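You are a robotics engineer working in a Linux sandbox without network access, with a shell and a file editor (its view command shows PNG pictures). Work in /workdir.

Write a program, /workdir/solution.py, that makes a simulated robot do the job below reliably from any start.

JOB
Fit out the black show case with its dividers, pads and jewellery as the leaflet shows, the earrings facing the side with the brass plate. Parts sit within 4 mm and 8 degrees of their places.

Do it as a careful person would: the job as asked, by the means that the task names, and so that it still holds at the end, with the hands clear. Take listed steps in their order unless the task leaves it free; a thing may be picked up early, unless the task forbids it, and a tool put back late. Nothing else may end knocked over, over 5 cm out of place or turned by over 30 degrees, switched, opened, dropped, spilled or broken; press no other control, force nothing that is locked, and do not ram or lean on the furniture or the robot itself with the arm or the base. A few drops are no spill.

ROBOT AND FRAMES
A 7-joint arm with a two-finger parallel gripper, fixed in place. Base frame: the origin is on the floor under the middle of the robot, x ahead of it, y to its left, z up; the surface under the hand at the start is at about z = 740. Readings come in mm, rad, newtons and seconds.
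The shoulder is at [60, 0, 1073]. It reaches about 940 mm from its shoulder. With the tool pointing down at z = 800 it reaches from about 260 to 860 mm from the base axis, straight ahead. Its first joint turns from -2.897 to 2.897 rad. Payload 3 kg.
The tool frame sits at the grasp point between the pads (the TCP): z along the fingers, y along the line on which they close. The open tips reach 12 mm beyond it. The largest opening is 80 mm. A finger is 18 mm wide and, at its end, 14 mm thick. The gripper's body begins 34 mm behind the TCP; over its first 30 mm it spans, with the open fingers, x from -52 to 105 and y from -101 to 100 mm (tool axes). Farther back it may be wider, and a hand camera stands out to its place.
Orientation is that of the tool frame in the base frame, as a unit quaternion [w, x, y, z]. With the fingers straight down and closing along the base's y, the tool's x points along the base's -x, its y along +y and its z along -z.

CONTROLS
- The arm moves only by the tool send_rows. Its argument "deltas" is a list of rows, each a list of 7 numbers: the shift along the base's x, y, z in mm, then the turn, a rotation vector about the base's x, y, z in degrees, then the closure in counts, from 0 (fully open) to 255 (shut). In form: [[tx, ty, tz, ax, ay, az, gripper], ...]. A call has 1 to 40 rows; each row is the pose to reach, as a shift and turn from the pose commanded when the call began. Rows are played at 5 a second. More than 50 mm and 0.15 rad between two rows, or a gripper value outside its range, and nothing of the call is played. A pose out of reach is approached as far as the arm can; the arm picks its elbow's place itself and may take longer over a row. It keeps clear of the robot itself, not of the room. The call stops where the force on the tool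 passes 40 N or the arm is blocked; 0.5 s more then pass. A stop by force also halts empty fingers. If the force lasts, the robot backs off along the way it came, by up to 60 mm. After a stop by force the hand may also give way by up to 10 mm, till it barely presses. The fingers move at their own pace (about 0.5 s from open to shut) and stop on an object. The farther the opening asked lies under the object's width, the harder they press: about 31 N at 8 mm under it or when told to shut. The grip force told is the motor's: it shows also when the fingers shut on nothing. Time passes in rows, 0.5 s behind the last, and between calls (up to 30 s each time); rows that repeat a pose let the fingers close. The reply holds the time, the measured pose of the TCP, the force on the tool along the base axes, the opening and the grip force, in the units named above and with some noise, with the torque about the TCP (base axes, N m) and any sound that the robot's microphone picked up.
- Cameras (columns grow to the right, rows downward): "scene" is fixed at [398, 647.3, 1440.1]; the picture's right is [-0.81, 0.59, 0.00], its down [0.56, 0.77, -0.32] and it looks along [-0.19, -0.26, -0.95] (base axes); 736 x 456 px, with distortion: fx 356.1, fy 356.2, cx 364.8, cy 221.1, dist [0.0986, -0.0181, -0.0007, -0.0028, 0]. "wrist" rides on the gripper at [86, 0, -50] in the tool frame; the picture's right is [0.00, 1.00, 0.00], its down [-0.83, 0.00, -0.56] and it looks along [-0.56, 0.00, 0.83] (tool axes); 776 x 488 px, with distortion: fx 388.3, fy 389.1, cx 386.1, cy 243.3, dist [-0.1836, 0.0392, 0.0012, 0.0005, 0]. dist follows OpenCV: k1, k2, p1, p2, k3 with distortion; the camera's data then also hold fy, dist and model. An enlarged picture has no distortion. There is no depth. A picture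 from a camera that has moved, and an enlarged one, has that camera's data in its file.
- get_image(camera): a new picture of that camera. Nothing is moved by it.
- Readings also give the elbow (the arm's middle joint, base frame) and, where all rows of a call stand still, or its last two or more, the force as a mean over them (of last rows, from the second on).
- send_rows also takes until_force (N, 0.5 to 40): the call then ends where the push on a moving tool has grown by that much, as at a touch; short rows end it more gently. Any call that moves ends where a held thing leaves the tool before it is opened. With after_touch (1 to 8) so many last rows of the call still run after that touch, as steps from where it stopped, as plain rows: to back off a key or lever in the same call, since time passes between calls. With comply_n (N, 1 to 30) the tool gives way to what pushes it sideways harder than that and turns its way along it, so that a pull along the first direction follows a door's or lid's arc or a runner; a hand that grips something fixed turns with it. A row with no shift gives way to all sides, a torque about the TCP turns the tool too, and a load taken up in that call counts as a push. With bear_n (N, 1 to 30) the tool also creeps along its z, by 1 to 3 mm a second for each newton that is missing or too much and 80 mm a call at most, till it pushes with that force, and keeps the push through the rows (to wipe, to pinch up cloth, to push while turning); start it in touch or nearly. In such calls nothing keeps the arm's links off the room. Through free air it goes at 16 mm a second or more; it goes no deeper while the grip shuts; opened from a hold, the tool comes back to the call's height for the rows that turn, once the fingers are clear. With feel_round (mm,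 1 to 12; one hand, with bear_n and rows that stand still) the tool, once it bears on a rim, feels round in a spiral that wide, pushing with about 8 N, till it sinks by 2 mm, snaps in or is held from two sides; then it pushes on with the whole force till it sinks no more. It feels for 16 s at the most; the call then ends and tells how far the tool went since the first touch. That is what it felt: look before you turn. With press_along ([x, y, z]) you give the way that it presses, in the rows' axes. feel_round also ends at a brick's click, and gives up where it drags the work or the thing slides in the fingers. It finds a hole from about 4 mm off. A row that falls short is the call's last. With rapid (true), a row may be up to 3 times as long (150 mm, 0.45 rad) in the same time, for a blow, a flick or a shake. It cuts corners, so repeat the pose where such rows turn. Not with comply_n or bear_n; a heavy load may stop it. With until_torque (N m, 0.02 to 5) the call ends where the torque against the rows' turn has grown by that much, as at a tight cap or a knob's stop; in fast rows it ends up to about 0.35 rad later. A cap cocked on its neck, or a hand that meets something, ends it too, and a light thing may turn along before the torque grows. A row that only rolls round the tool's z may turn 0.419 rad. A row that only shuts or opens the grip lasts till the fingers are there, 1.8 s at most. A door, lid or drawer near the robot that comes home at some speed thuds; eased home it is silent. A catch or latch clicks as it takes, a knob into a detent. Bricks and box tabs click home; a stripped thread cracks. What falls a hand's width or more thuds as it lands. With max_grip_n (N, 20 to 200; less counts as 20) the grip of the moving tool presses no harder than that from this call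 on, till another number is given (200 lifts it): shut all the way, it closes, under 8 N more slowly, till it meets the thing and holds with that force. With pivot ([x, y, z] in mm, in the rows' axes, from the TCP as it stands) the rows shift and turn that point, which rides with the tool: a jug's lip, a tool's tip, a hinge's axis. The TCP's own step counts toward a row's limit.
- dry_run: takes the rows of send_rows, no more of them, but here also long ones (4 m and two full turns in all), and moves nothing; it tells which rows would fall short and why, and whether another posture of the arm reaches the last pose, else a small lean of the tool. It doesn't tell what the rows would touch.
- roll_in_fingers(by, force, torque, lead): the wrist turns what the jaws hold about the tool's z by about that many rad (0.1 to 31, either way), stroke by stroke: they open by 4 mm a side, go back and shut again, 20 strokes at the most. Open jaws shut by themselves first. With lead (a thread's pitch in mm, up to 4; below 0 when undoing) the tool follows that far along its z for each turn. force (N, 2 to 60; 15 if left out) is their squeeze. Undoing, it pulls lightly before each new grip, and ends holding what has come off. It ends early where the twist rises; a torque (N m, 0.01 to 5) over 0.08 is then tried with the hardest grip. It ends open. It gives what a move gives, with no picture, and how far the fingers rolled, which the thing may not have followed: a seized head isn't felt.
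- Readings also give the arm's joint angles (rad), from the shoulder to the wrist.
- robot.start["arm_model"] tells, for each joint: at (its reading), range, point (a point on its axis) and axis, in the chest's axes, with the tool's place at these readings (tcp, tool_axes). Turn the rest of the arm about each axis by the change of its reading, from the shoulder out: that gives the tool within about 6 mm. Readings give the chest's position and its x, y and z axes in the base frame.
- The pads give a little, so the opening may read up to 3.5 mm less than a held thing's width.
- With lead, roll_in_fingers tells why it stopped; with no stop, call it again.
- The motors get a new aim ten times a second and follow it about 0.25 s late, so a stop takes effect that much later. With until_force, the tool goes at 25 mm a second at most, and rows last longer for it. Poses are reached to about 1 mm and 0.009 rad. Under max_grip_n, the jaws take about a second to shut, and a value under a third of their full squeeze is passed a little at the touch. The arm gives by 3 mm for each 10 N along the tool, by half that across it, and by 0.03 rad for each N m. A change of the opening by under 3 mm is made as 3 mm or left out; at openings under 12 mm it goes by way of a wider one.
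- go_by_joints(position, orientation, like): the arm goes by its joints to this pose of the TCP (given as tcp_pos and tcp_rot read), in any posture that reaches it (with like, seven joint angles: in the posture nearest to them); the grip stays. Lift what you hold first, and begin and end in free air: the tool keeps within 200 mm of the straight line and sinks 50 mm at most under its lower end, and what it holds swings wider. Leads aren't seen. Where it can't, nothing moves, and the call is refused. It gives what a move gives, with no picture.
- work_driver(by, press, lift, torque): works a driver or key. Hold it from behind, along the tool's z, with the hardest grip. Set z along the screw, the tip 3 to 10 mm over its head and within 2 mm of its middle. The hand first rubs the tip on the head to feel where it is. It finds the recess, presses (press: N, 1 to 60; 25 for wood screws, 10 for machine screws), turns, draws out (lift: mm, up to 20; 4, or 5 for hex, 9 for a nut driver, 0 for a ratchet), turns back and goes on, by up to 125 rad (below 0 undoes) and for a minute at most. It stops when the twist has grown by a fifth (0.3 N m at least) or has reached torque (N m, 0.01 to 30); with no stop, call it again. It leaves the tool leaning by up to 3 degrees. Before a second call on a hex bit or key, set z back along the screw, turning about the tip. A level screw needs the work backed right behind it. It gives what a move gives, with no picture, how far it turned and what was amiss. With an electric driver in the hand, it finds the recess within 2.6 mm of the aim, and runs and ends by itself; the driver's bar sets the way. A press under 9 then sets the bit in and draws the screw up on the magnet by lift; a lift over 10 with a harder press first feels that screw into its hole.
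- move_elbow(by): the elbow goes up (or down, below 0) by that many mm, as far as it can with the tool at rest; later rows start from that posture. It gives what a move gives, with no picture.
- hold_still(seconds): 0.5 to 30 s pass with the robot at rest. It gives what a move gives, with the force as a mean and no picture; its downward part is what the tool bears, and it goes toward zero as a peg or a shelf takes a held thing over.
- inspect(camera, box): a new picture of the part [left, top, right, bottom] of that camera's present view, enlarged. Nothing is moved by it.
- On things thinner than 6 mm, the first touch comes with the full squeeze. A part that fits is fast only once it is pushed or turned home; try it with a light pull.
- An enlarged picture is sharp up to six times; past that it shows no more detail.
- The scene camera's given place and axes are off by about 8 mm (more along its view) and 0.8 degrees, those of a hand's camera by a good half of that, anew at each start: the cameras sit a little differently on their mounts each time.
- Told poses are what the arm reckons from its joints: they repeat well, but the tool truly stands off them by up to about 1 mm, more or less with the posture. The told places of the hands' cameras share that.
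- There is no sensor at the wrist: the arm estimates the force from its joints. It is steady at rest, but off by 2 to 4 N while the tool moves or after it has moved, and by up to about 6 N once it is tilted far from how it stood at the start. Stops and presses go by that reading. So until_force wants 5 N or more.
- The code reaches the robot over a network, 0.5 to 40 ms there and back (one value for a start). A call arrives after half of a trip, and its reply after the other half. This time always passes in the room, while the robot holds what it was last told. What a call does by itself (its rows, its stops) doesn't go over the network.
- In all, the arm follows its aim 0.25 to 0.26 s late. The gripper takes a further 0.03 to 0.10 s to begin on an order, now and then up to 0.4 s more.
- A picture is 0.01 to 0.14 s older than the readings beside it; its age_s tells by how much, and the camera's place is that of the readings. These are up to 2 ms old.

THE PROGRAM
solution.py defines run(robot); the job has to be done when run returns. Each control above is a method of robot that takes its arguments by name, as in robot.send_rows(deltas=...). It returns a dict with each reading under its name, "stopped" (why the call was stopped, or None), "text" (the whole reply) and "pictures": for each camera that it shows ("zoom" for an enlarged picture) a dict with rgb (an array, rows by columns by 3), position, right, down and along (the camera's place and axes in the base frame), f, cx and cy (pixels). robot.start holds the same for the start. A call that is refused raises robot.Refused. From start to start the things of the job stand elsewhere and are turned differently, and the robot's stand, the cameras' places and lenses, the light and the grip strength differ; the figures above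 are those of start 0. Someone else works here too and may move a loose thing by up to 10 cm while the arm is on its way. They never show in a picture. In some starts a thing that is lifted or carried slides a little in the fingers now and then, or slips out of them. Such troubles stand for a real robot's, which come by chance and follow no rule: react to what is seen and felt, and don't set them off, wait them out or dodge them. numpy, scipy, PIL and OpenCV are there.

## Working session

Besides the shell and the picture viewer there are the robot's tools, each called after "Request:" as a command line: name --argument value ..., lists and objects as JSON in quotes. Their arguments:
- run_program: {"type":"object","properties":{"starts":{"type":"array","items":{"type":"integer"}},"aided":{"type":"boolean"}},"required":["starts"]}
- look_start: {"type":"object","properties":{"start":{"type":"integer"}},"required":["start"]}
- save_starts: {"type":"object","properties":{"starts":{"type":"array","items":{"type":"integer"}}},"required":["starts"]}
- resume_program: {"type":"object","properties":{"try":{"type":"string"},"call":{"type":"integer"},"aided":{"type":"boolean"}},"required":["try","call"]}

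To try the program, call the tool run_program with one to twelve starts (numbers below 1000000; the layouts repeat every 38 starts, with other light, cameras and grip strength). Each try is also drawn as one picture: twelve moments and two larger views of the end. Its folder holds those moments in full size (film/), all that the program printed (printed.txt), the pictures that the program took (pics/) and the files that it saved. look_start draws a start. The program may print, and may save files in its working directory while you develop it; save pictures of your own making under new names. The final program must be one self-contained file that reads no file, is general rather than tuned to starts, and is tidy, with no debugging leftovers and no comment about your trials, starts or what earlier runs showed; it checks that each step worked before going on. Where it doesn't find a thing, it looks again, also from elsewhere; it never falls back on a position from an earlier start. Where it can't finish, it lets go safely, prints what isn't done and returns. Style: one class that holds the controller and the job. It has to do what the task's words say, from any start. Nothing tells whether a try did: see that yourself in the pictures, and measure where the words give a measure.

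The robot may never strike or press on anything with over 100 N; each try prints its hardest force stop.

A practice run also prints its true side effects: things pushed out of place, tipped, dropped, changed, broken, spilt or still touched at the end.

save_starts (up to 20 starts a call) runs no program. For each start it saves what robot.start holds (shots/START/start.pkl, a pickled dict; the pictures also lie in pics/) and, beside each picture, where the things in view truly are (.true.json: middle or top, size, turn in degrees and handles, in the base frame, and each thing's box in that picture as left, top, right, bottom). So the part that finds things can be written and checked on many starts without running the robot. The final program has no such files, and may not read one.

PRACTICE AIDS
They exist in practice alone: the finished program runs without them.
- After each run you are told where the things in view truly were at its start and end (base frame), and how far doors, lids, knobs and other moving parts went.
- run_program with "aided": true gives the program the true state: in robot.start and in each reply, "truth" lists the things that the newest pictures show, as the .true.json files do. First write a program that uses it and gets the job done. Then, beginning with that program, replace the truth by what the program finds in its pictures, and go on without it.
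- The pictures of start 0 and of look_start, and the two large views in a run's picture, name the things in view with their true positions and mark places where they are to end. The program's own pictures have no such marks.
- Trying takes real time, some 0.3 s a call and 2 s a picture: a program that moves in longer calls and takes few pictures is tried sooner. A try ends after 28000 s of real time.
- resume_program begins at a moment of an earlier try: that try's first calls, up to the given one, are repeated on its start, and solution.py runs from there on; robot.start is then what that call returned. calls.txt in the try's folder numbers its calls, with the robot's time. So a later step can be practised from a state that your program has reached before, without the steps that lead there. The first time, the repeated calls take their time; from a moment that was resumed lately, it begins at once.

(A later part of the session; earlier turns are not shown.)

```bash
cd /workdir; cat src/a_geometry.py
```

```text
"""Fits out the black show case with dividers, pads and jewellery as its leaflet shows.

The parts are found with the hand camera, first by colour and outline and then by fitting the
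edges of their shapes. A held part and its place are measured in one picture just before the
part goes in. Lengths are in mm and angles in rad; a pose is a 4 x 4 matrix.
"""
from contextlib import suppress
from heapq import heapify, heappop, heappush
from itertools import chain, product
from types import SimpleNamespace

import cv2
import numpy as np
from scipy.ndimage import gaussian_filter1d
from scipy.optimize import least_squares
from scipy.spatial.transform import Rotation

DEG = np.pi / 180
UP = np.array([0.0, 0.0, 1.0])
TOOL_DOWN = np.diag([-1.0, 1.0, -1.0])


# ---------------------------------------------------------------- poses

def turn(vector):
    return Rotation.from_rotvec(vector).as_matrix()


def turn_vector(matrix):
    return Rotation.from_matrix(matrix[:3, :3]).as_rotvec()


def pose_of(position=(0, 0, 0), axes=np.eye(3)):
    pose = np.eye(4)
    pose[:3, :3], pose[:3, 3] = axes, position
    return pose


def flat(x, y, z, yaw=0.0):
    return pose_of((x, y, z), turn(UP * yaw))


def twist(six):
    return pose_of(six[:3], turn(six[3:6]))


def inverse(pose):
    return pose_of(-pose[:3, :3].T @ pose[:3, 3], pose[:3, :3].T)


def carry(pose, points):
    return np.asarray(points, float) @ pose[:3, :3].T + pose[:3, 3]


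def shifted(pose, shift):
    return pose_of(pose[:3, 3] + shift, pose[:3, :3])


def heading(vector):
    return np.arctan2(vector[1], vector[0])


def wrapped(angle, period=2 * np.pi):
    return (angle + period / 2) % period - period / 2


def tilt_of(pose):
    return np.arccos(np.clip(pose[2, 2], -1, 1))


def leans(pose):
    """Whether a fallen card or divider is propped up rather than lying level."""
    return abs(pose[2, 1]) < np.cos(6 * DEG) and pose[2, 3] > TABLE_Z + 6


def levelled(pose):
    return flat(*pose[:3, 3], heading(pose[:3, 0]))


def unit(vectors):
    return vectors / (np.linalg.norm(vectors, axis=-1, keepdims=True) + 1e-12)


def swing(start, end):
    """The rotation vector of the shortest turn from one direction to another."""
    axis = np.cross(start, end)
    return unit(axis) * np.arctan2(np.linalg.norm(axis), np.dot(start, end))


def backed_off(tool, distance):
    """A pose of the tool above this one, from which both jaws pass a thing alike."""
    return shifted(tool, distance * unit(UP - tool[:3, 1] * tool[2, 1]))


def tool_axes(yaw, lean=0.0):
    """Fingers down with the camera looking towards yaw; a lean swings the tips that way."""
    return turn(UP * yaw) @ turn([0, -lean, 0]) @ TOOL_DOWN


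# ---------------------------------------------------------------- shapes
# A solid is a row [normal, offset] for each of its faces. An edge sample is a row of its
# point, its tangent and the normals of the two faces that meet there.

def box(low, high):
    return np.c_[np.vstack([np.eye(3), -np.eye(3)]), np.r_[high, -np.array(low, float)]]


def prism(radius, bottom, top):
    angles = np.arange(12) * np.pi / 6
    walls = np.c_[np.cos(angles), np.sin(angles), np.zeros(12), np.full(12, radius)]
    return np.vstack([walls, [0, 0, 1, top], [0, 0, -1, -bottom]])


def line(start, end, normal, other, spacing=4.0):
    start, end = np.array(start, float), np.array(end, float)
    count = max(2, round(np.linalg.norm(end - start) / spacing))
    steps = (np.arange(count)[:, None] + 0.5) / count
    return np.c_[start + (end - start) * steps,
                 np.tile(np.r_[unit(end - start), normal, other], (count, 1))]


def box_edges(low, high, spacing=4.0, foot=True):
    corners, edges = np.array([low, high], float), []
    for along, first, second in product(range(3), (0, 1), (0, 1)):
        a, b = [axis for axis in range(3) if axis != along]
        if b == 2 and second == 0 and not foot:
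            continue
        start, end = corners[0].copy(), corners[1].copy()
        start[a] = end[a] = corners[first, a]
        start[b] = end[b] = corners[second, b]
        trim = (end - start) * 0.08 if end[along] - start[along] < 12 else unit(end - start)
        edges.append(line(start + trim, end - trim, np.eye(3)[a] * (2 * first - 1),
                          np.eye(3)[b] * (2 * second - 1), spacing))
    return np.vstack(edges)


def rectangle(half_x, half_y, frame, spacing):
    """The edges of a rectangle that is drawn on the frame's plane."""
    corners = carry(frame, [(x * half_x, y * half_y, 0) for x, y in ((-1, -1), (1, -1), (1, 1), (-1, 1))])
    return np.vstack([line(corners[k - 1], corners[k], frame[:3, 2], frame[:3, 2], spacing) for k in range(4)])


def circle(radius, z, normal, other, count=36):
    """Normals are given as (outward, upward)."""
    angles = np.arange(count) * 2 * np.pi / count
    out = np.c_[np.cos(angles), np.sin(angles), np.zeros(count)]
    return np.c_[out * radius + UP * z, np.cross(UP, out),
                 out * normal[0] + UP * normal[1], out * other[0] + UP * other[1]]


def cone_outline(cone, eye):
    """The two lines along which a cone (radius, z, radius, z) is seen to end."""
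    r0, z0, r1, z1 = cone
    reach = (r0 + (r1 - r0) * (eye[2] - z0) / (z1 - z0)) / max(np.hypot(*eye[:2]), 1e-6)
    edges = [np.zeros((0, 12))]
    for side in (1, -1) if abs(reach) < 0.9 else ():
        angle = heading(eye) + side * np.arccos(reach)
        out = np.array([np.cos(angle), np.sin(angle), 0])
        edges.append(line(out * r0 + UP * z0, out * r1 + UP * z1, unit(eye), unit(eye), 2.5))
    return np.vstack(edges)


def shape(kind, half, height, solids, edges, cones=(), turns=1, outline=None, bore=0.0):
    """The origin is under the middle of the foot.

    turns counts the yaws that look alike (0 for a band); the outline is what shows from above.
    """
    outline = rectangle(*half, flat(0, 0, height), 3) if outline is None else outline
    return SimpleNamespace(kind=kind, half=np.array(half, float), height=height, middle=UP * height / 2,
                           thin=half[1] < 3, solids=solids, edges=np.vstack(edges), cones=cones, turns=turns,
                           outline=outline, bore=bore)


def case_shape():
    (x, y), (a, b), top = CASE_OUTER, CASE_INNER, CASE_HEIGHT
    solids, edges = [box((-x, -y, 0), (x, y, CASE_FLOOR))], []
    slots = [(s * a, 0, (s, 0, 0)) for s in (1, -1)]
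    slots += [(q * PITCH / 2, s * b, (0, s, 0)) for s, q in product((1, -1), repeat=2)]
    for s in (1, -1):
        solids += [box((min(s * a, s * x), -y, 0), (max(s * a, s * x), y, top)),
                   box((-x, min(s * b, s * y), 0), (x, max(s * b, s * y), top))]
        edges += [line((3 - x, s * y, top), (x - 3, s * y, top), UP, UP),
                  line((s * x, 3 - y, top), (s * x, y - 3, top), UP, UP)]
        for u, v in ((3 - a, -45), (-35, 35), (45, a - 3)):
            edges.append(line((u, s * b, top), (v, s * b, top), (0, -s, 0), (0, -s, 0)))
        for u, v in ((3 - b, -5), (5, b - 3)):
            edges.append(line((s * a, u, top), (s * a, v, top), (-s, 0, 0), (-s, 0, 0)))
    for u, v, out in slots:
        mouth, out = np.array([u, v, top]), np.array(out, float)
        side = np.cross(UP, out)
        edges.append(line(mouth + 3.9 * out - side, mouth + 3.9 * out + side, UP, UP))
        edges += [line(mouth + s * side + out, mouth + s * side + 3 * out, UP, UP)
                  for s in (2.3, -2.3)]
    return shape("case", CASE_OUTER, top, solids, edges, turns=2)


def divider_shape(kind, half, notches):
    low, high = (-half, -2, 0), (half, 2, DIVIDER_HEIGHT)
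    edges = box_edges(low, high, 3.0)
    for x in notches:
        edges = edges[np.abs(edges[:, 0] - x) > 4.5]
    ends = [line((s * half, -1.2, high[2]), (s * half, 1.2, high[2]), UP, (s, 0, 0), 0.4)
            for s in (1, -1)]
    return shape(kind, (half, 2), DIVIDER_HEIGHT, [box(low, high)], [edges, *ends], turns=2)


def pad_shape(kind, height, solids, edges, cones=(), turns=4):
    low, high = (-PAD_HALF, -PAD_HALF, 2.0), (PAD_HALF, PAD_HALF, PAD_TOP)
    return shape(kind, (PAD_HALF, PAD_HALF), height, [box(low, high), *solids],
                 [box_edges(low, high, 3.0), *edges], cones, turns,
                 rectangle(PAD_HALF, PAD_HALF, flat(0, 0, PAD_TOP), 3))


def cream_shape():
    bars = [((-27, a, PAD_TOP), (27, b, 19)) for a, b in ((1.42, 9.95), (-9.95, -1.42))]
    return pad_shape("cream", 19, [box(*bar) for bar in bars],
                     [box_edges(*bar, 3.0, foot=False) for bar in bars], turns=2)


def band_shape(kind, inner, lip, outer, height):
    top = [circle(lip, height, (0, 1), (0, 1)), circle(inner, height, (0, 1), (0, 1))]
    foot = [circle(inner, 0, (-1, 0), (-1, 0))] + [circle(outer, 0, (1, 0), (1, 0))] * (lip == outer)
    return shape(kind, (outer, outer), height, [prism(outer, 0, height)], top + foot, turns=0,
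                 outline=np.vstack(top), bore=inner)


def card_shape():
    """The earrings hang on the side of -y."""
    low, high = (-25, -1, 0), (25, 1, 64)
    ends = [line((s * 25, -0.6, z), (s * 25, 0.6, z), UP * (z - 1) / 63, (s, 0, 0), 0.3)
            for s, z in product((1, -1), (0, 64))]
    return shape("card", (25, 1), 64, [box(low, high)], [box_edges(low, high, 3.0), *ends])


def slab_shape(kind, half_x, half_y, height):
    low, high = (-half_x, -half_y, 0), (half_x, half_y, height)
    return shape(kind, (half_x, half_y), height, [box(low, high)], [box_edges(low, high, foot=False)], turns=2)


def divider_holder_shape():
    slab, sides = slab_shape("divider holder", 55, 47, 12), (-47, -37.3, -32.7, -2.3, 2.3, 32.7, 37.3, 47)
    slab.solids = [box((-55, -47, 0), (55, 47, 5)),
                   *[box((-55, a, 0), (55, b, 12)) for a, b in zip(sides[::2], sides[1::2])]]
    return slab


def card_holder_shape():
    bars = [((-124.8, a, 0), (124.8, b, 14)) for a, b in ((1.5, 18), (-18, -1.5))]
    return shape("card holder", (124.8, 18), 14, [box(*bar) for bar in bars],
                 [box_edges(*bar) for bar in bars], turns=2)


def board_shape():
    cloth = rectangle(415.8, 165.8, flat(0, 0, BOARD_HEIGHT), 8)
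    return shape("board", (420, 170), BOARD_HEIGHT, [box((-420, -170, 0), (420, 170, BOARD_HEIGHT))],
                 [cloth], turns=2, outline=cloth)


def leaflet_shape():
    sheet = pose_of((0, 0, 136), turn([60 * DEG, 0, 0]))
    wedge = np.vstack([box((-212, -80, 0), (212, 110, 268)), [*sheet[:3, 2], sheet[:3, 2] @ sheet[:3, 3]]])
    return shape("leaflet", (210, 80), 268, [wedge],
                 [rectangle(210, 150.5, sheet, 10), rectangle(49, 33.5, sheet @ flat(100.7, -104.5, 0), 5)])


CASE_OUTER, CASE_INNER, CASE_HEIGHT, CASE_FLOOR = (128.85, 88.85), (117.95, 77.95), 30.0, 6.0
PITCH, DIVIDER_HEIGHT, PAD_HALF, PAD_TOP = 80.0, 22.0, 37.33, 5.4
TABLE_Z, BOARD_HEIGHT = 740.0, 9.0

CASE = case_shape()
LONG = divider_shape("long", 121.35, (-PITCH / 2, PITCH / 2))
SHORT = divider_shape("short", 81.4, ())
NOTCHES = {"long": [(x, 0, z) for x, z in product((-40, 40), (15, 18))], "short": [(0, 0, 4), (0, 0, 7)]}
CREAM = cream_shape()
BLUE = pad_shape("blue", 41.5, [prism(7.6, PAD_TOP, 31), prism(5.5, 31, 41.5)],
                 [circle(4.05, 41.5, (0, 1), (0, 1), 10)], [(7.6, 8, 7.6, 30), (7.25, 32, 4.4, 40.5)])
RED = pad_shape("red", 38.3, [prism(23.9, PAD_TOP, 33.2), prism(21, 33.2, 38.3)],
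                [circle(23.9, 33.2, (0.7, 0.7), (1, 0)), circle(19.9, 38.3, (0, 1), (0, 1))],
                [(23.9, 8, 23.9, 32)])
RING = band_shape("ring", 8.8, 11.1, 11.1, 8.8)
BANGLE = band_shape("bangle", 25.3, 27.1, 29.3, 11.8)
CARD = card_shape()
DIVIDER_HOLDER = divider_holder_shape()
CARD_HOLDER = card_holder_shape()
BOARD = board_shape()
LEAFLET = leaflet_shape()


def laid_flat(form):
    """The slab that a thin shape makes when it lies, and the shape's pose in the slab's axes."""
    slab = slab_shape("lying " + form.kind, form.half[0], form.height / 2, 2 * form.half[1])
    return slab, pose_of((0, -form.height / 2, form.half[1]), turn([-np.pi / 2, 0, 0]))


def on_edge(quarters):
    """The level floor under a card that is turned by so many quarters in its plane, in the card's axes."""
    axes = turn([0, quarters * np.pi / 2, 0])
    return pose_of(CARD.middle - (32, 25)[quarters % 2] * axes[:, 2], axes)


def upended(form):
    return pose_of(form.height * UP, turn([np.pi, 0, 0]))


def alike(form, pose, other):
    """The pose that shows the shape as this one does and is turned most like the other."""
    yaw = heading((inverse(pose) @ other)[:3, 0])
    pitch = 2 * np.pi / (form.turns or 3600)
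    return pose @ flat(0, 0, 0, round(yaw / pitch) * pitch)


def mistakable(form, pose):
    """The poses of a shape that its outline alone doesn't tell from this one."""
    axes = {"cream": [UP], "card": [(0, 1, 0)]}.get(form.kind, [])
    return [pose] + [pose @ pose_of(form.middle, turn(np.multiply(axis, np.pi / 2))) @ pose_of(-form.middle)
                     for axis in axes]


def placed(solid, pose, grow=0.0):
    normals = solid[:, :3] @ pose[:3, :3].T
    return np.c_[normals, solid[:, 3] + normals @ pose[:3, 3] + grow]


def joined(form, others):
    """A shape together with the tops of others, each given with its pose in the first one's axes."""
    edges, solids = [form.edges], list(form.solids)
    for other, pose in others:
        turned = (other.edges.reshape(-1, 4, 3) @ pose[:3, :3].T).reshape(-1, 12)
        turned[:, :3] += pose[:3, 3]
        edges.append(turned[other.edges[:, 2] == other.height])
        solids += [placed(solid, pose) for solid in other.solids]
    return shape(form.kind, form.half, form.height, solids, edges)


def gaps(points, solids):
    """How far each point stays outside of all the solids; below zero where it is inside one."""
    return np.min([np.full(len(points), np.inf), *[(points @ s[:, :3].T - s[:, 3]).max(1) for s in solids]], 0)


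def gap(points, solids):
    return gaps(points, solids).min()


def floor_under(points, solids):
    """The height at which points that come straight down first meet one of the solids."""
    heights = [-np.inf]
    for solid in solids:
        roof = solid[solid[:, 2] > 0.1]
        tops = ((roof[:, 3] - points[:, :2] @ roof[:, :2].T) / roof[:, 2]).min(1)
        heights += list(tops[(np.c_[points[:, :2], tops - 0.1] @ solid[:, :3].T <= solid[:, 3]).all(1)])
    return max(heights)


def hidden(eye, points, solids):
    """Which points have one of the solids between them and the eye."""
    rays, covered = points - eye, np.zeros(len(points), bool)
    for solid in solids:
        rate = rays @ solid[:, :3].T + 1e-9
        at = (solid[:, 3] - solid[:, :3] @ eye) / rate
        enter = np.where(rate < 0, at, 0).max(1)
        covered |= (enter < np.where(rate > 0, at, 1).min(1)) & (enter < 1)
    return covered


# ---------------------------------------------------------------- the hand, in the tool's axes

def finger_boxes(opening):
    boxes = []
    for x, thick, back, front in ((9, 14.5, -9, 12), (10, 22, -22, -9), (12, 30, -36, -22)):
        near, far = opening / 2, opening / 2 + thick
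        boxes += [((-x, near, back), (x, far, front)), ((-x, -far, back), (x, -near, front))]
    return boxes


def skin(low, high, spacing):
    """Points all over the outside of a box."""
    grid = np.meshgrid(*[np.linspace(a, b, int((b - a) / spacing) + 2) for a, b in zip(low, high)])
    points = np.stack(grid, -1).reshape(-1, 3)
    return points[((points == low) | (points == high)).any(1)]


HAND_BODY = np.vstack([skin((-52, -101, -110), (52, 101, -34), 12),
                       skin((52, -45, -110), (105, 45, -34), 12),
                       skin((-70, -70, -280), (70, 70, -110), 35)])
SCOOPED = 66 * DEG
LEANS = np.array([0, 8, -8, 16, -16, 24, -24, 32, -32, 40, -40]) * DEG


def finger_points(opening):
    return np.vstack([skin(low, high, 3.5 if high[2] > 0 else 6) for low, high in finger_boxes(opening)])


def grips(yaws, width, tips, offsets=(0,), stiffness=1.0, drop=0.0, slack=0.0, skews=(0,), cost=0.0, frame=np.eye(4)):
    """Ways to hold a shape: poses of the tool in its axes, with the fingertips down to a height.

    With a skew the jaws come down askew and turn the thing as they shut. For a shape that
    doesn't stand on its foot, frame is the level floor under it.
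    """
    found = []
    for yaw, offset, lean, skew in product(yaws, offsets, LEANS, np.array(skews) * DEG):
        axes = tool_axes(yaw * DEG, lean)
        touch = carry(flat(0, 0, 0, yaw * DEG), (-offset, 0, tips + 4 * np.cos(lean) + 9 * abs(np.sin(lean))))
        pose = pose_of(touch - 8 * axes[:, 2], axes)
        found.append(SimpleNamespace(pose=frame @ pose, approach=frame @ flat(0, 0, 0, skew) @ pose, width=width,
                                     span=(width + 18 * abs(np.sin(skew))) / np.cos(skew) + slack, drop=drop,
                                     cost=cost + stiffness * (lean / (16 * DEG)) ** 2 + drop / 3 + 30 * abs(skew)))
    return found


# Dividers are held off their middle, so that the camera sees their near end. Round the ends of
# a cream pad's bars the fingers don't fit into its cell, so it is let go a little above its seat.
ALL_ROUND = range(0, 360, 15)
GRIPS = {
    "long": grips((0, 180), 4, 10, (52,), 3) + grips((0, 180), 4, 12, (25, 52, 80, 102), 3, cost=6),
    "short": grips((0, 180), 4, 10, (15,), 3) + grips((0, 180), 4, 12, (-15, 15, 40, 62), 3, cost=6),
    "cream": grips((0, 180), 19.9, 7.5, skews=(0, 20, -20)) + grips((90, 270), 54, 11, drop=14),
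    "blue": grips(ALL_ROUND, 15.2, 13),
    "red": grips(ALL_ROUND, 47.8, 20),
    "bangle": grips(ALL_ROUND, 57, 4, stiffness=3) + grips(ALL_ROUND, 57, 7, stiffness=3, cost=8),
    "ring": grips(ALL_ROUND, 22.2, 1.8, stiffness=3) + grips(ALL_ROUND, 22.2, 4, stiffness=3, cost=8),
    "card": grips((0, 180), 2, 55, slack=8) + grips((0, 180), 2, 55, (-17, 17), slack=8, cost=6),
    "turned card": [grip for quarters, tips in ((1, 41), (2, 55), (3, 41))
                    for grip in grips((0, 180), 2, tips, (0, -17, 17), slack=8, frame=on_edge(quarters))],
    "card holder": grips((0, 180), 36, 3, range(-105, 106, 15)),
    "fallen divider": [grip for tips, offset in product((1, 2.2), range(-90, 91, 15))
                       for grip in grips((0, 180), DIVIDER_HEIGHT, tips, (offset,), 3,
                                         cost=4 * tips + abs(offset) / 30, frame=inverse(laid_flat(LONG)[1]))],
    "drag": sorted(grips(range(0, 360, 30), 0, 3), key=lambda grip: grip.cost)[:60],
    "earrings": grips((0, 180), 32, 1.8, stiffness=3, frame=inverse(laid_flat(CARD)[1]) @ flat(0, 3.5, 0)),
}



def scooping(card, grip):
    """The stages by which one open jaw goes under the edge of a fallen card and tips it up into a grip.

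    A stage is the card's slope and the tool's pose as a function of its tilt. Also returns the
    card's pose at the end.
    """
    tool = card @ grip.pose
    length = 2 * (carry(inverse(grip.pose), CARD.middle)[2] - 3)
    out, side, first = unit(-tool[:3, 2] * (1, 1, 0)), np.sign(tool[2, 1]), -np.arcsin(tool[2, 2])
    hinge, foot = np.cross(UP, out), carry(tool, (0, -side, 3 + length))

    def stage(slope, slid, depth=6.5):
        def pose(tilt):
            axes = turn(hinge * tilt) @ tool_axes(heading(out) + side * np.pi / 2)
            edge = foot - slid * out + turn(-hinge * slope) @ out * length
            return pose_of(edge + axes @ (0, side * 39.5, depth - 12), axes)
        return slope, pose

    # The foot of a flat card gives way as it is tipped up; that of a steep one doesn't.
    push = np.interp(first, (0.35, 0.65), (18, 3))
    stages = [stage(first, slid) for slid in (-8, -4, -1, 2)]
    stages += [stage(first + k * (SCOOPED - first), min(4 + 50 * k, push)) for k in np.linspace(0, 1, 20) ** 1.7]
    stages += [stage(SCOOPED, push, depth) for depth in (8.5, 10.5)]
    risen = stage(SCOOPED, push, 9)[1](np.pi / 2 - SCOOPED) @ flat(0, -side * 38.5, 0) @ inverse(grip.pose)
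    return stages, risen


# ---------------------------------------------------------------- the leaflet's steps

def step(form, colour, x, y, z, mouth, yaw=0.0, drop=0.0, play=0.35, sag=0.0):
    """A part's seat in the case's axes; the brass plate is at -y.

    The part meets what guides it mouth above its seat, and is let go drop above it. In the
    fingers it may hang lower by sag without that showing.
    """
    return SimpleNamespace(form=form, colour=colour, seat=flat(x, y, CASE_FLOOR + z, yaw),
                           mouth=mouth, drop=drop, play=play, sag=sag)


RIM = CASE_HEIGHT - CASE_FLOOR
STEPS = (
    step(LONG, "pale wood", 0, 0, 0, RIM, play=0.27),
    *[step(SHORT, "pale wood", x, 0, 0, RIM, 90 * DEG, play=0.27) for x in (-40, 40)],
    *[step(CREAM, "cream", x, 40, 0, RIM) for x in (-80, 0, 80)],
    step(BLUE, "blue", -80, -40, 0, RIM),
    step(RED, "red", 0, -40, 0, RIM),
    step(BLUE, "blue", 80, -40, 0, RIM),
    step(BANGLE, "silver", 0, -40, PAD_TOP, RED.height - PAD_TOP, drop=14.5, play=0.7),
    step(RING, "gold", -80, -40, PAD_TOP, BLUE.height - PAD_TOP, drop=2, play=0.4),
    step(BANGLE, "gold", 0, -40, PAD_TOP + 12, RED.height - PAD_TOP - 12, drop=2.5, play=0.7),
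    step(RING, "silver", 80, -40, PAD_TOP, BLUE.height - PAD_TOP, drop=2, play=0.4),
    *[step(CARD, colour, x, 40, 7, CREAM.height - 7, play=0.25, sag=5)
      for colour, x in (("black", 0), ("teal", 80), ("pink", -80))],
)

# Where the camera is aimed to see the whole board, given from the case as the robot sees it.
SURVEY = ((0, -100), (290, -100), (-290, -100))
WIDER_SURVEY = ((420, 30), (140, -190), (-140, -190), (-420, 30), (0, 20))
```

View /workdir/w/m.png

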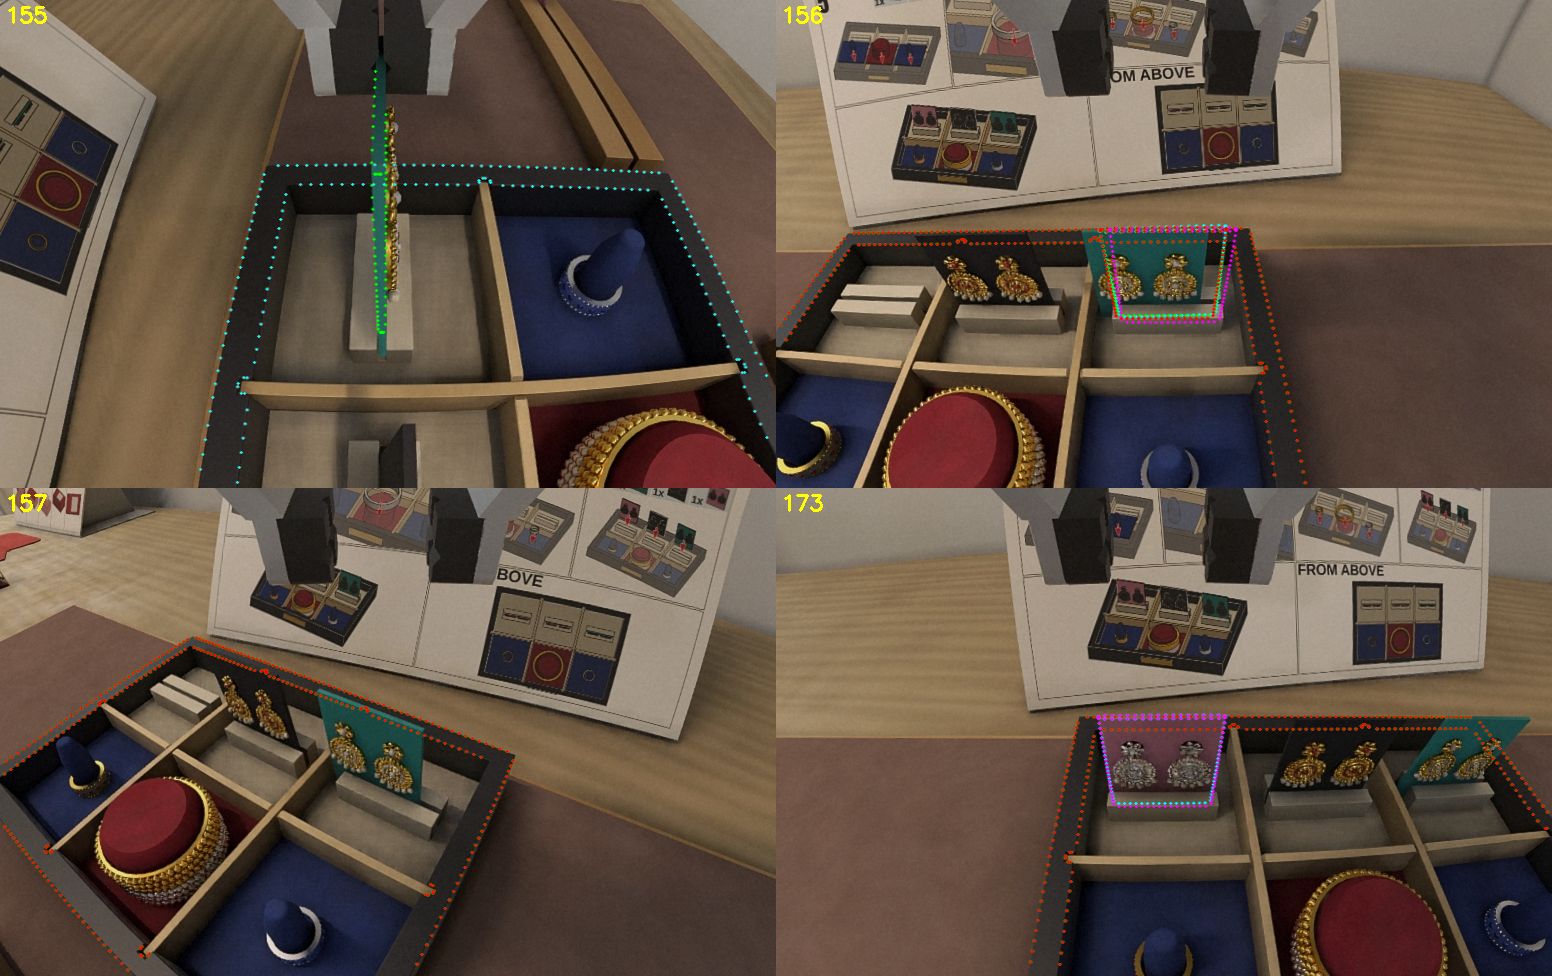

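```bash
cd /workdir; cat src/b_vision.py
```

```text
# ---------------------------------------------------------------- pictures and edge fits

# The logarithms of red / green and green / blue, each with its span, and the range of green.
COLOURS = {
    "cloth": ((0.26, 0.13), (0.16, 0.12), (0, 0.55)),
    "cream": ((0.09, 0.1), (0.15, 0.11), (0.42, 2)),
    "blue": ((-0.15, 0.25), (-0.5, 0.28), (0, 2)),
    "red": ((1.05, 0.45), (-0.15, 0.28), (0, 2)),
    "wood": ((0.3, 0.13), (0.46, 0.16), (0, 2)),
    "pale wood": ((0.18, 0.14), (0.31, 0.13), (0.36, 2)),
    "brass": ((0.4, 0.25), (0.85, 0.65), (0, 2)),
    "gold": ((0.25, 0.35), (1.1, 0.75), (0, 2)),
    "silver": ((0.05, 0.12), (0.03, 0.12), (0.2, 2)),
    "pink": ((0.45, 0.25), (-0.12, 0.17), (0, 2)),
    "black": ((0.07, 0.13), (0.04, 0.12), (0, 0.42)),
    "teal": ((-0.87, 0.5), (0.06, 0.25), (0, 2)),
}
CLOTH = np.array([0.395, 0.3, 0.253])


def project(view, points):
    """Pixels of points given in the camera's axes."""
    depth = np.maximum(points[..., 2], 1)
    x, y = points[..., 0] / depth, points[..., 1] / depth
    k1, k2, p1, p2, k3 = view.dist
    r = np.minimum(x * x + y * y, 3)
    gain = 1 + r * (k1 + r * (k2 + r * k3))
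    return np.stack([x * gain + 2 * p1 * x * y + p2 * (r + 2 * x * x),
                     y * gain + p1 * (r + 2 * y * y) + 2 * p2 * x * y], -1) * view.focal + view.centre


def sample(image, pixels, kind=cv2.INTER_LINEAR):
    pixels = pixels.astype(np.float32)
    return cv2.remap(image, pixels[..., 0], pixels[..., 1], kind, borderMode=cv2.BORDER_REPLICATE)


def in_sight(view, points, blockers=(), border=4):
    """Which points of the base frame lie in the picture with nothing in front of them."""
    local = carry(inverse(view.camera), points)
    pixels, size = project(view, local), np.array(view.image.shape[1::-1])
    seen = (local[:, 2] > 15) & ((pixels > border) & (pixels < size - border)).all(1)
    seen[seen] = ~hidden(view.camera[:3, 3], points[seen], [*view.fingers, *blockers])
    return seen


def visible_edges(view, form, pose, blockers):
    eye = carry(inverse(pose), view.camera[:3, 3])
    edges = np.vstack([form.edges, *[cone_outline(cone, eye) for cone in form.cones]])
    towards = unit(eye - edges[:, :3])
    away, facing = np.sort([(edges[:, 6:9] * towards).sum(1), (edges[:, 9:] * towards).sum(1)], 0)
    # An edge shows as part of the outline, or between two faces that are both well in view.
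    seen = ((away < 0) & (facing > 0) | (away > 0.15)) & (np.abs((edges[:, 3:6] * towards).sum(1)) < 0.985)
    if form.bore:
        at_top = edges[:, :2] + towards[:, :2] * (form.height - edges[:, 2:3]) / towards[:, 2:]
        seen &= (np.hypot(*edges[:, :2].T) > form.bore + 0.1) | (np.hypot(*at_top.T) < form.bore + 0.01)
    edges, own = edges[seen], [placed(solid, pose, -0.5) for solid in form.solids if not form.bore]
    return edges[in_sight(view, carry(pose, edges[:, :3]), [*own, *blockers])]


def find_edges(view, to_camera, edges, reach):
    """Seeks a step in colour up to reach pixels across each sample.

    Returns where it is, which way it runs, how clear it is and how long the sample shows.
    """
    pixels = project(view, carry(to_camera, edges[:, :3]))
    ahead = project(view, carry(to_camera, edges[:, :3] + 0.1 * edges[:, 3:6])) - pixels
    along = unit(ahead)
    across = np.c_[-along[:, 1], along[:, 0]]
    offsets = np.arange(-reach - 3, reach + 3.1, 0.5)
    rays = pixels[:, None] + across[:, None] * offsets[:, None]
    profile = np.mean([sample(view.image, rays + k * along[:, None], cv2.INTER_CUBIC)
                       for k in (-2, -1, 0, 1, 2)], 0)
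    slope = 2 * gaussian_filter1d(profile, 1.6, axis=1, order=1)
    size = np.linalg.norm(slope, axis=2)
    contrast = np.linalg.norm(slope / (gaussian_filter1d(profile, 3, axis=1) + 0.06), axis=2)
    peaks = (size[:, 1:-1] > size[:, :-2]) & (size[:, 1:-1] >= size[:, 2:])
    merit = peaks * (np.abs(offsets[1:-1]) <= reach) * np.minimum(contrast[:, 1:-1], 0.25)
    merit *= np.exp(-(offsets[1:-1] / reach) ** 2)
    rows, best = np.arange(len(edges)), merit.argmax(1) + 1
    before, at, after = size[rows, best - 1], size[rows, best], size[rows, best + 1]
    offset = offsets[best] + np.clip(0.25 * (before - after) / (before - 2 * at + after - 1e-9), -1, 1)
    clear = np.clip((contrast[rows, best] - 0.03) / 0.08, 0, 1) * (merit.max(1) > 0)
    return pixels + across * offset[:, None], across, clear, np.linalg.norm(ahead, axis=1)


def fit_edges(views, samples, model, spread, reaches, start=0.0):
    """Finds the numbers x, expected within spread of zero, that lay the samples on the edges seen.

    model(x) gives the shape's pose in each view's camera, samples(x) its visible samples there.
    Returns x and the share of the samples that lie on an edge.
    """
    spread, x, support = np.array(spread, float), np.zeros(len(spread)) + start, 0.0
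    for reach in reaches:
        sets = samples(x)
        if sum(len(edges) for edges in sets) < 12:
            return x, 0.0
        found = [find_edges(view, to_camera, edges, reach) if len(edges) else None
                 for view, to_camera, edges in zip(views, model(x), sets)]

        def misses(numbers):
            return np.concatenate([((project(view, carry(to_camera, edges[:, :3])) - hit[0]) * hit[1]).sum(1)
                                   for view, to_camera, edges, hit in zip(views, model(numbers), sets, found)
                                   if hit])

        clear, length = (np.concatenate([hit[k] for hit in found if hit]) for k in (2, 3))
        clear, miss = clear * length / length.mean(), misses(x)
        slopes = np.array([(misses(x + nudge) - miss) * 1e3 for nudge in np.diag(spread) * 1e-3]).T
        step = np.zeros(len(x))
        for _ in range(6):
            weight = clear / (1 + ((miss + slopes @ step) / (0.3 * reach)) ** 2) ** 2 * 4 / reach
            step = -np.linalg.solve(slopes.T @ (slopes * weight[:, None]) + np.eye(len(x)),
                                    slopes.T @ (weight * miss) + x / spread)
        x = x + step * spread
        support = np.mean(clear * np.exp(-((miss + slopes @ step) / 1.2) ** 2))
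    return x, support


def fit_pose(views, form, pose, spread, reaches, blockers=(), pivot=None, start=0.0):
    """Fits a shape near a pose; spread holds for shifts along and turns about the pivot's axes."""
    pivot = pose @ pose_of(form.middle) if pivot is None else pivot
    rest, eyes = inverse(pivot) @ pose, [inverse(view.camera) for view in views]

    def moved(x):
        return pivot @ twist(x) @ rest

    x, support = fit_edges(views, lambda x: [visible_edges(v, form, moved(x), blockers) for v in views],
                           lambda x: [eye @ moved(x) for eye in eyes], spread, reaches, start)
    return moved(x), support


def edge_field(colours, blur=0.0):
    """The edges of a picture as vectors of twice their angle, up to one long."""
    colours = cv2.GaussianBlur(colours, (0, 0), blur) if blur else colours
    dx, dy = (cv2.Sobel(np.log(colours + 0.06), -1, *order) / 8 for order in ((1, 0), (0, 1)))
    field = np.dstack([(dx * dx - dy * dy).sum(2), 2 * (dx * dy).sum(2)])
    return -field / ((dx * dx + dy * dy).sum(2) + 0.07 ** 2)[..., None]


def best_fit(views, form, starts, spread, reaches, blockers=(), pivot=None, draws=2000):
    """Rates many poses scattered round the starts, fits the most likely ones and keeps the best."""
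    nudges = np.random.default_rng(0).uniform(-1.4, 1.4, (draws, 6)) * spread
    turns, fits = Rotation.from_rotvec(nudges[:, 3:]).as_matrix(), []
    fields = [cv2.GaussianBlur(view.field, (0, 0), reaches[0] / 4) for view in views]
    for start in starts:
        about, rating = start @ pose_of(form.middle) if pivot is None else pivot, np.zeros(draws)
        for view, field in zip(views, fields):
            edges = visible_edges(view, form, start, blockers)
            edges = edges[::len(edges) // 150 + 1]
            ends = carry(inverse(about) @ start, np.vstack([edges[:, :3], edges[:, :3] + edges[:, 3:6]]))
            for some in np.array_split(np.arange(draws), draws // 250) if len(edges) else ():
                moved = ends @ turns[some].transpose(0, 2, 1) + nudges[some, None, :3]
                pixels, ahead = np.split(project(view, carry(inverse(view.camera) @ about, moved)), 2, 1)
                (u, v), found = unit(ahead - pixels).transpose(2, 0, 1), sample(field, pixels)
                agreement = found[..., 0] * (u * u - v * v) + found[..., 1] * 2 * u * v
                rating[some] += agreement @ np.linalg.norm(ahead - pixels, axis=2).mean(0)
        fits += [fit_pose(views, form, start, spread, reaches, blockers, pivot, nudge)
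                 for nudge in (0.0, *nudges[np.argsort(-rating)[:5]])]
    return max(fits, key=lambda fit: fit[1])


def plan_view(view, z, step, blockers=()):
    """The picture laid out on a level plane: its colours, its edges and where it is known."""
    eye, along = view.camera[:3, 3], view.camera[:3, 2]
    distance = (z - eye[2]) / min(along[2], -0.6)
    frame = flat(*(eye + along * distance)[:2], z, heading(view.camera[:3, 0]))
    half = np.array([1.15, 0.8]) * distance
    u, v = np.meshgrid(*[np.arange(-h, h, step) for h in half])
    points = carry(frame, np.stack([u, v, 0 * u], -1))
    known = in_sight(view, points[::3, ::3].reshape(-1, 3), blockers).reshape(u[::3, ::3].shape)
    known = np.repeat(np.repeat(known, 3, 0), 3, 1)[:u.shape[0], :u.shape[1]].astype(np.float32)
    smooth = cv2.GaussianBlur(view.image, (0, 0), 0.4 + 100 * step / distance)
    colours = sample(smooth, project(view, carry(inverse(view.camera), points)))
    return SimpleNamespace(colours=colours, field=edge_field(colours) * known[..., None], known=known,
                           corner=frame @ flat(*-half, 0))


def search(view, form, floor, colour, count, blockers=()):
    """The most likely places of a shape that stands on a level floor, as (score, pose).

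    A place scores for edges along the shape's outline, and for the colour just within it only.
    """
    size = np.hypot(*form.half)
    step = 0.33 * np.sqrt(size)
    edges = form.outline
    plan = plan_view(view, floor + edges[0, 2], step, blockers)
    paint = (tint(plan.colours, colour) * plan.known).astype(np.float32) if colour else 0 * plan.known
    layers, reach = (*plan.field.transpose(2, 0, 1), plan.known, paint), int(size / step) + 5
    best, best_yaw = np.full(paint.shape, -9, np.float32), np.zeros(paint.shape)
    for yaw in np.arange(0, 2 * np.pi / form.turns, 1.6 * step / size) if form.turns else [0.0]:
        points, tangents = edges[:, :3] @ turn(UP * yaw).T / step, edges[:, 3:6] @ turn(UP * yaw).T
        angles, inward = 2 * heading(tangents.T), 2.2 * np.cross(UP, tangents)
        kernels = np.zeros((4, 2 * reach + 1, 2 * reach + 1), np.float32)
        for layer, offset, weights in ((0, 0, np.cos(angles)), (1, 0, np.sin(angles)), (2, 0, 1),
                                       (3, inward, 1), (3, -inward, -1)):
            cells = np.round(points + offset).astype(int) + reach
            np.add.at(kernels[layer], (cells[:, 1], cells[:, 0]), weights / len(edges))
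        cosine, sine, seen, painted = (cv2.filter2D(layer, -1, kernel, borderType=cv2.BORDER_CONSTANT)
                                       for layer, kernel in zip(layers, kernels))
        score = (cosine + sine + painted) / np.maximum(seen, 0.8)
        best_yaw[score > best] = yaw
        best = np.maximum(best, score)
    found = []
    for _ in range(count):
        row, column = np.unravel_index(best.argmax(), best.shape)
        yaw = best_yaw[row, column]
        found.append((best[row, column], plan.corner @ flat(column * step, row * step, -edges[0, 2], yaw)))
        taken = cv2.boxPoints(((float(column), float(row)), tuple((2 * form.half + 10) / step), yaw / DEG))
        cv2.fillConvexPoly(best, taken.astype(np.int32), -9)
    return found


def tint(colours, name):
    """How well the colours, given as red, green and blue, match the named one: from 0 to 1."""
    red, green, blue = np.moveaxis(np.log(colours + 0.02), -1, 0)
    (warm, warm_span), (yellow, yellow_span), (darkest, lightest) = COLOURS[name]
    match = np.exp(-((red - green - warm) / warm_span) ** 4 - ((green - blue - yellow) / yellow_span) ** 4)
    return match * (colours[..., 1] >= darkest) * (colours[..., 1] <= lightest)


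def colours_at(views, points, blockers=()):
    """The colours that the views show at points of the base frame, one row for each sight."""
    colours = [sample(view.image, project(view, carry(inverse(view.camera), points))[None])[0]
               [in_sight(view, points, blockers)] for view in views]
    return np.vstack([np.zeros((0, 3)), *colours])


def find_case(view, guesses=(), blockers=()):
    """The pose of the case in a picture and how well its edges fit there."""
    places = search(view, CASE, TABLE_Z + BOARD_HEIGHT, "black", 2, blockers)
    return best_fit([view], CASE, [*guesses, *[pose for _, pose in places]], (10, 10, 9, 0.01, 0.01, 0.025),
                    (6, 4, 3, 2), blockers, draws=4000)


def calibrate(views, sightings, mount):
    """Fits the camera's place on the hand and the level pose of the case that the views show.

    The sightings are the poses of the case in the first of the views.
    """
    spread = np.array([6, 6, 6, 0.008, 0.008, 0.008, 15, 15, 8, 0.05])
    case = levelled(sightings[0])
    rim = CASE.edges[::12, :3]
    marks = [project(view, carry(inverse(view.camera) @ alike(CASE, pose, case), rim))
             for view, pose in zip(views, sightings)]

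    def model(x):
        return [inverse(view.tool @ mount @ twist(x[:6])) @ case @ flat(*x[6:]) for view in views]

    def misses(x):
        return np.r_[x / spread, np.ravel([project(view, carry(to_camera, rim)) - mark
                                           for view, to_camera, mark in zip(views, model(x), marks)]) / 3]

    x = least_squares(misses, np.zeros(10), x_scale=spread, loss="soft_l1").x
    mount, case = mount @ twist(x[:6]), case @ flat(*x[6:])
    for view in views:
        view.camera = view.tool @ mount
    edges = [visible_edges(view, CASE, case, ()) for view in views]
    x, support = fit_edges(views, lambda _: edges, model, spread, (6, 4, 3, 2))
    return mount @ twist(x[:6]), case @ flat(*x[6:]), support
```

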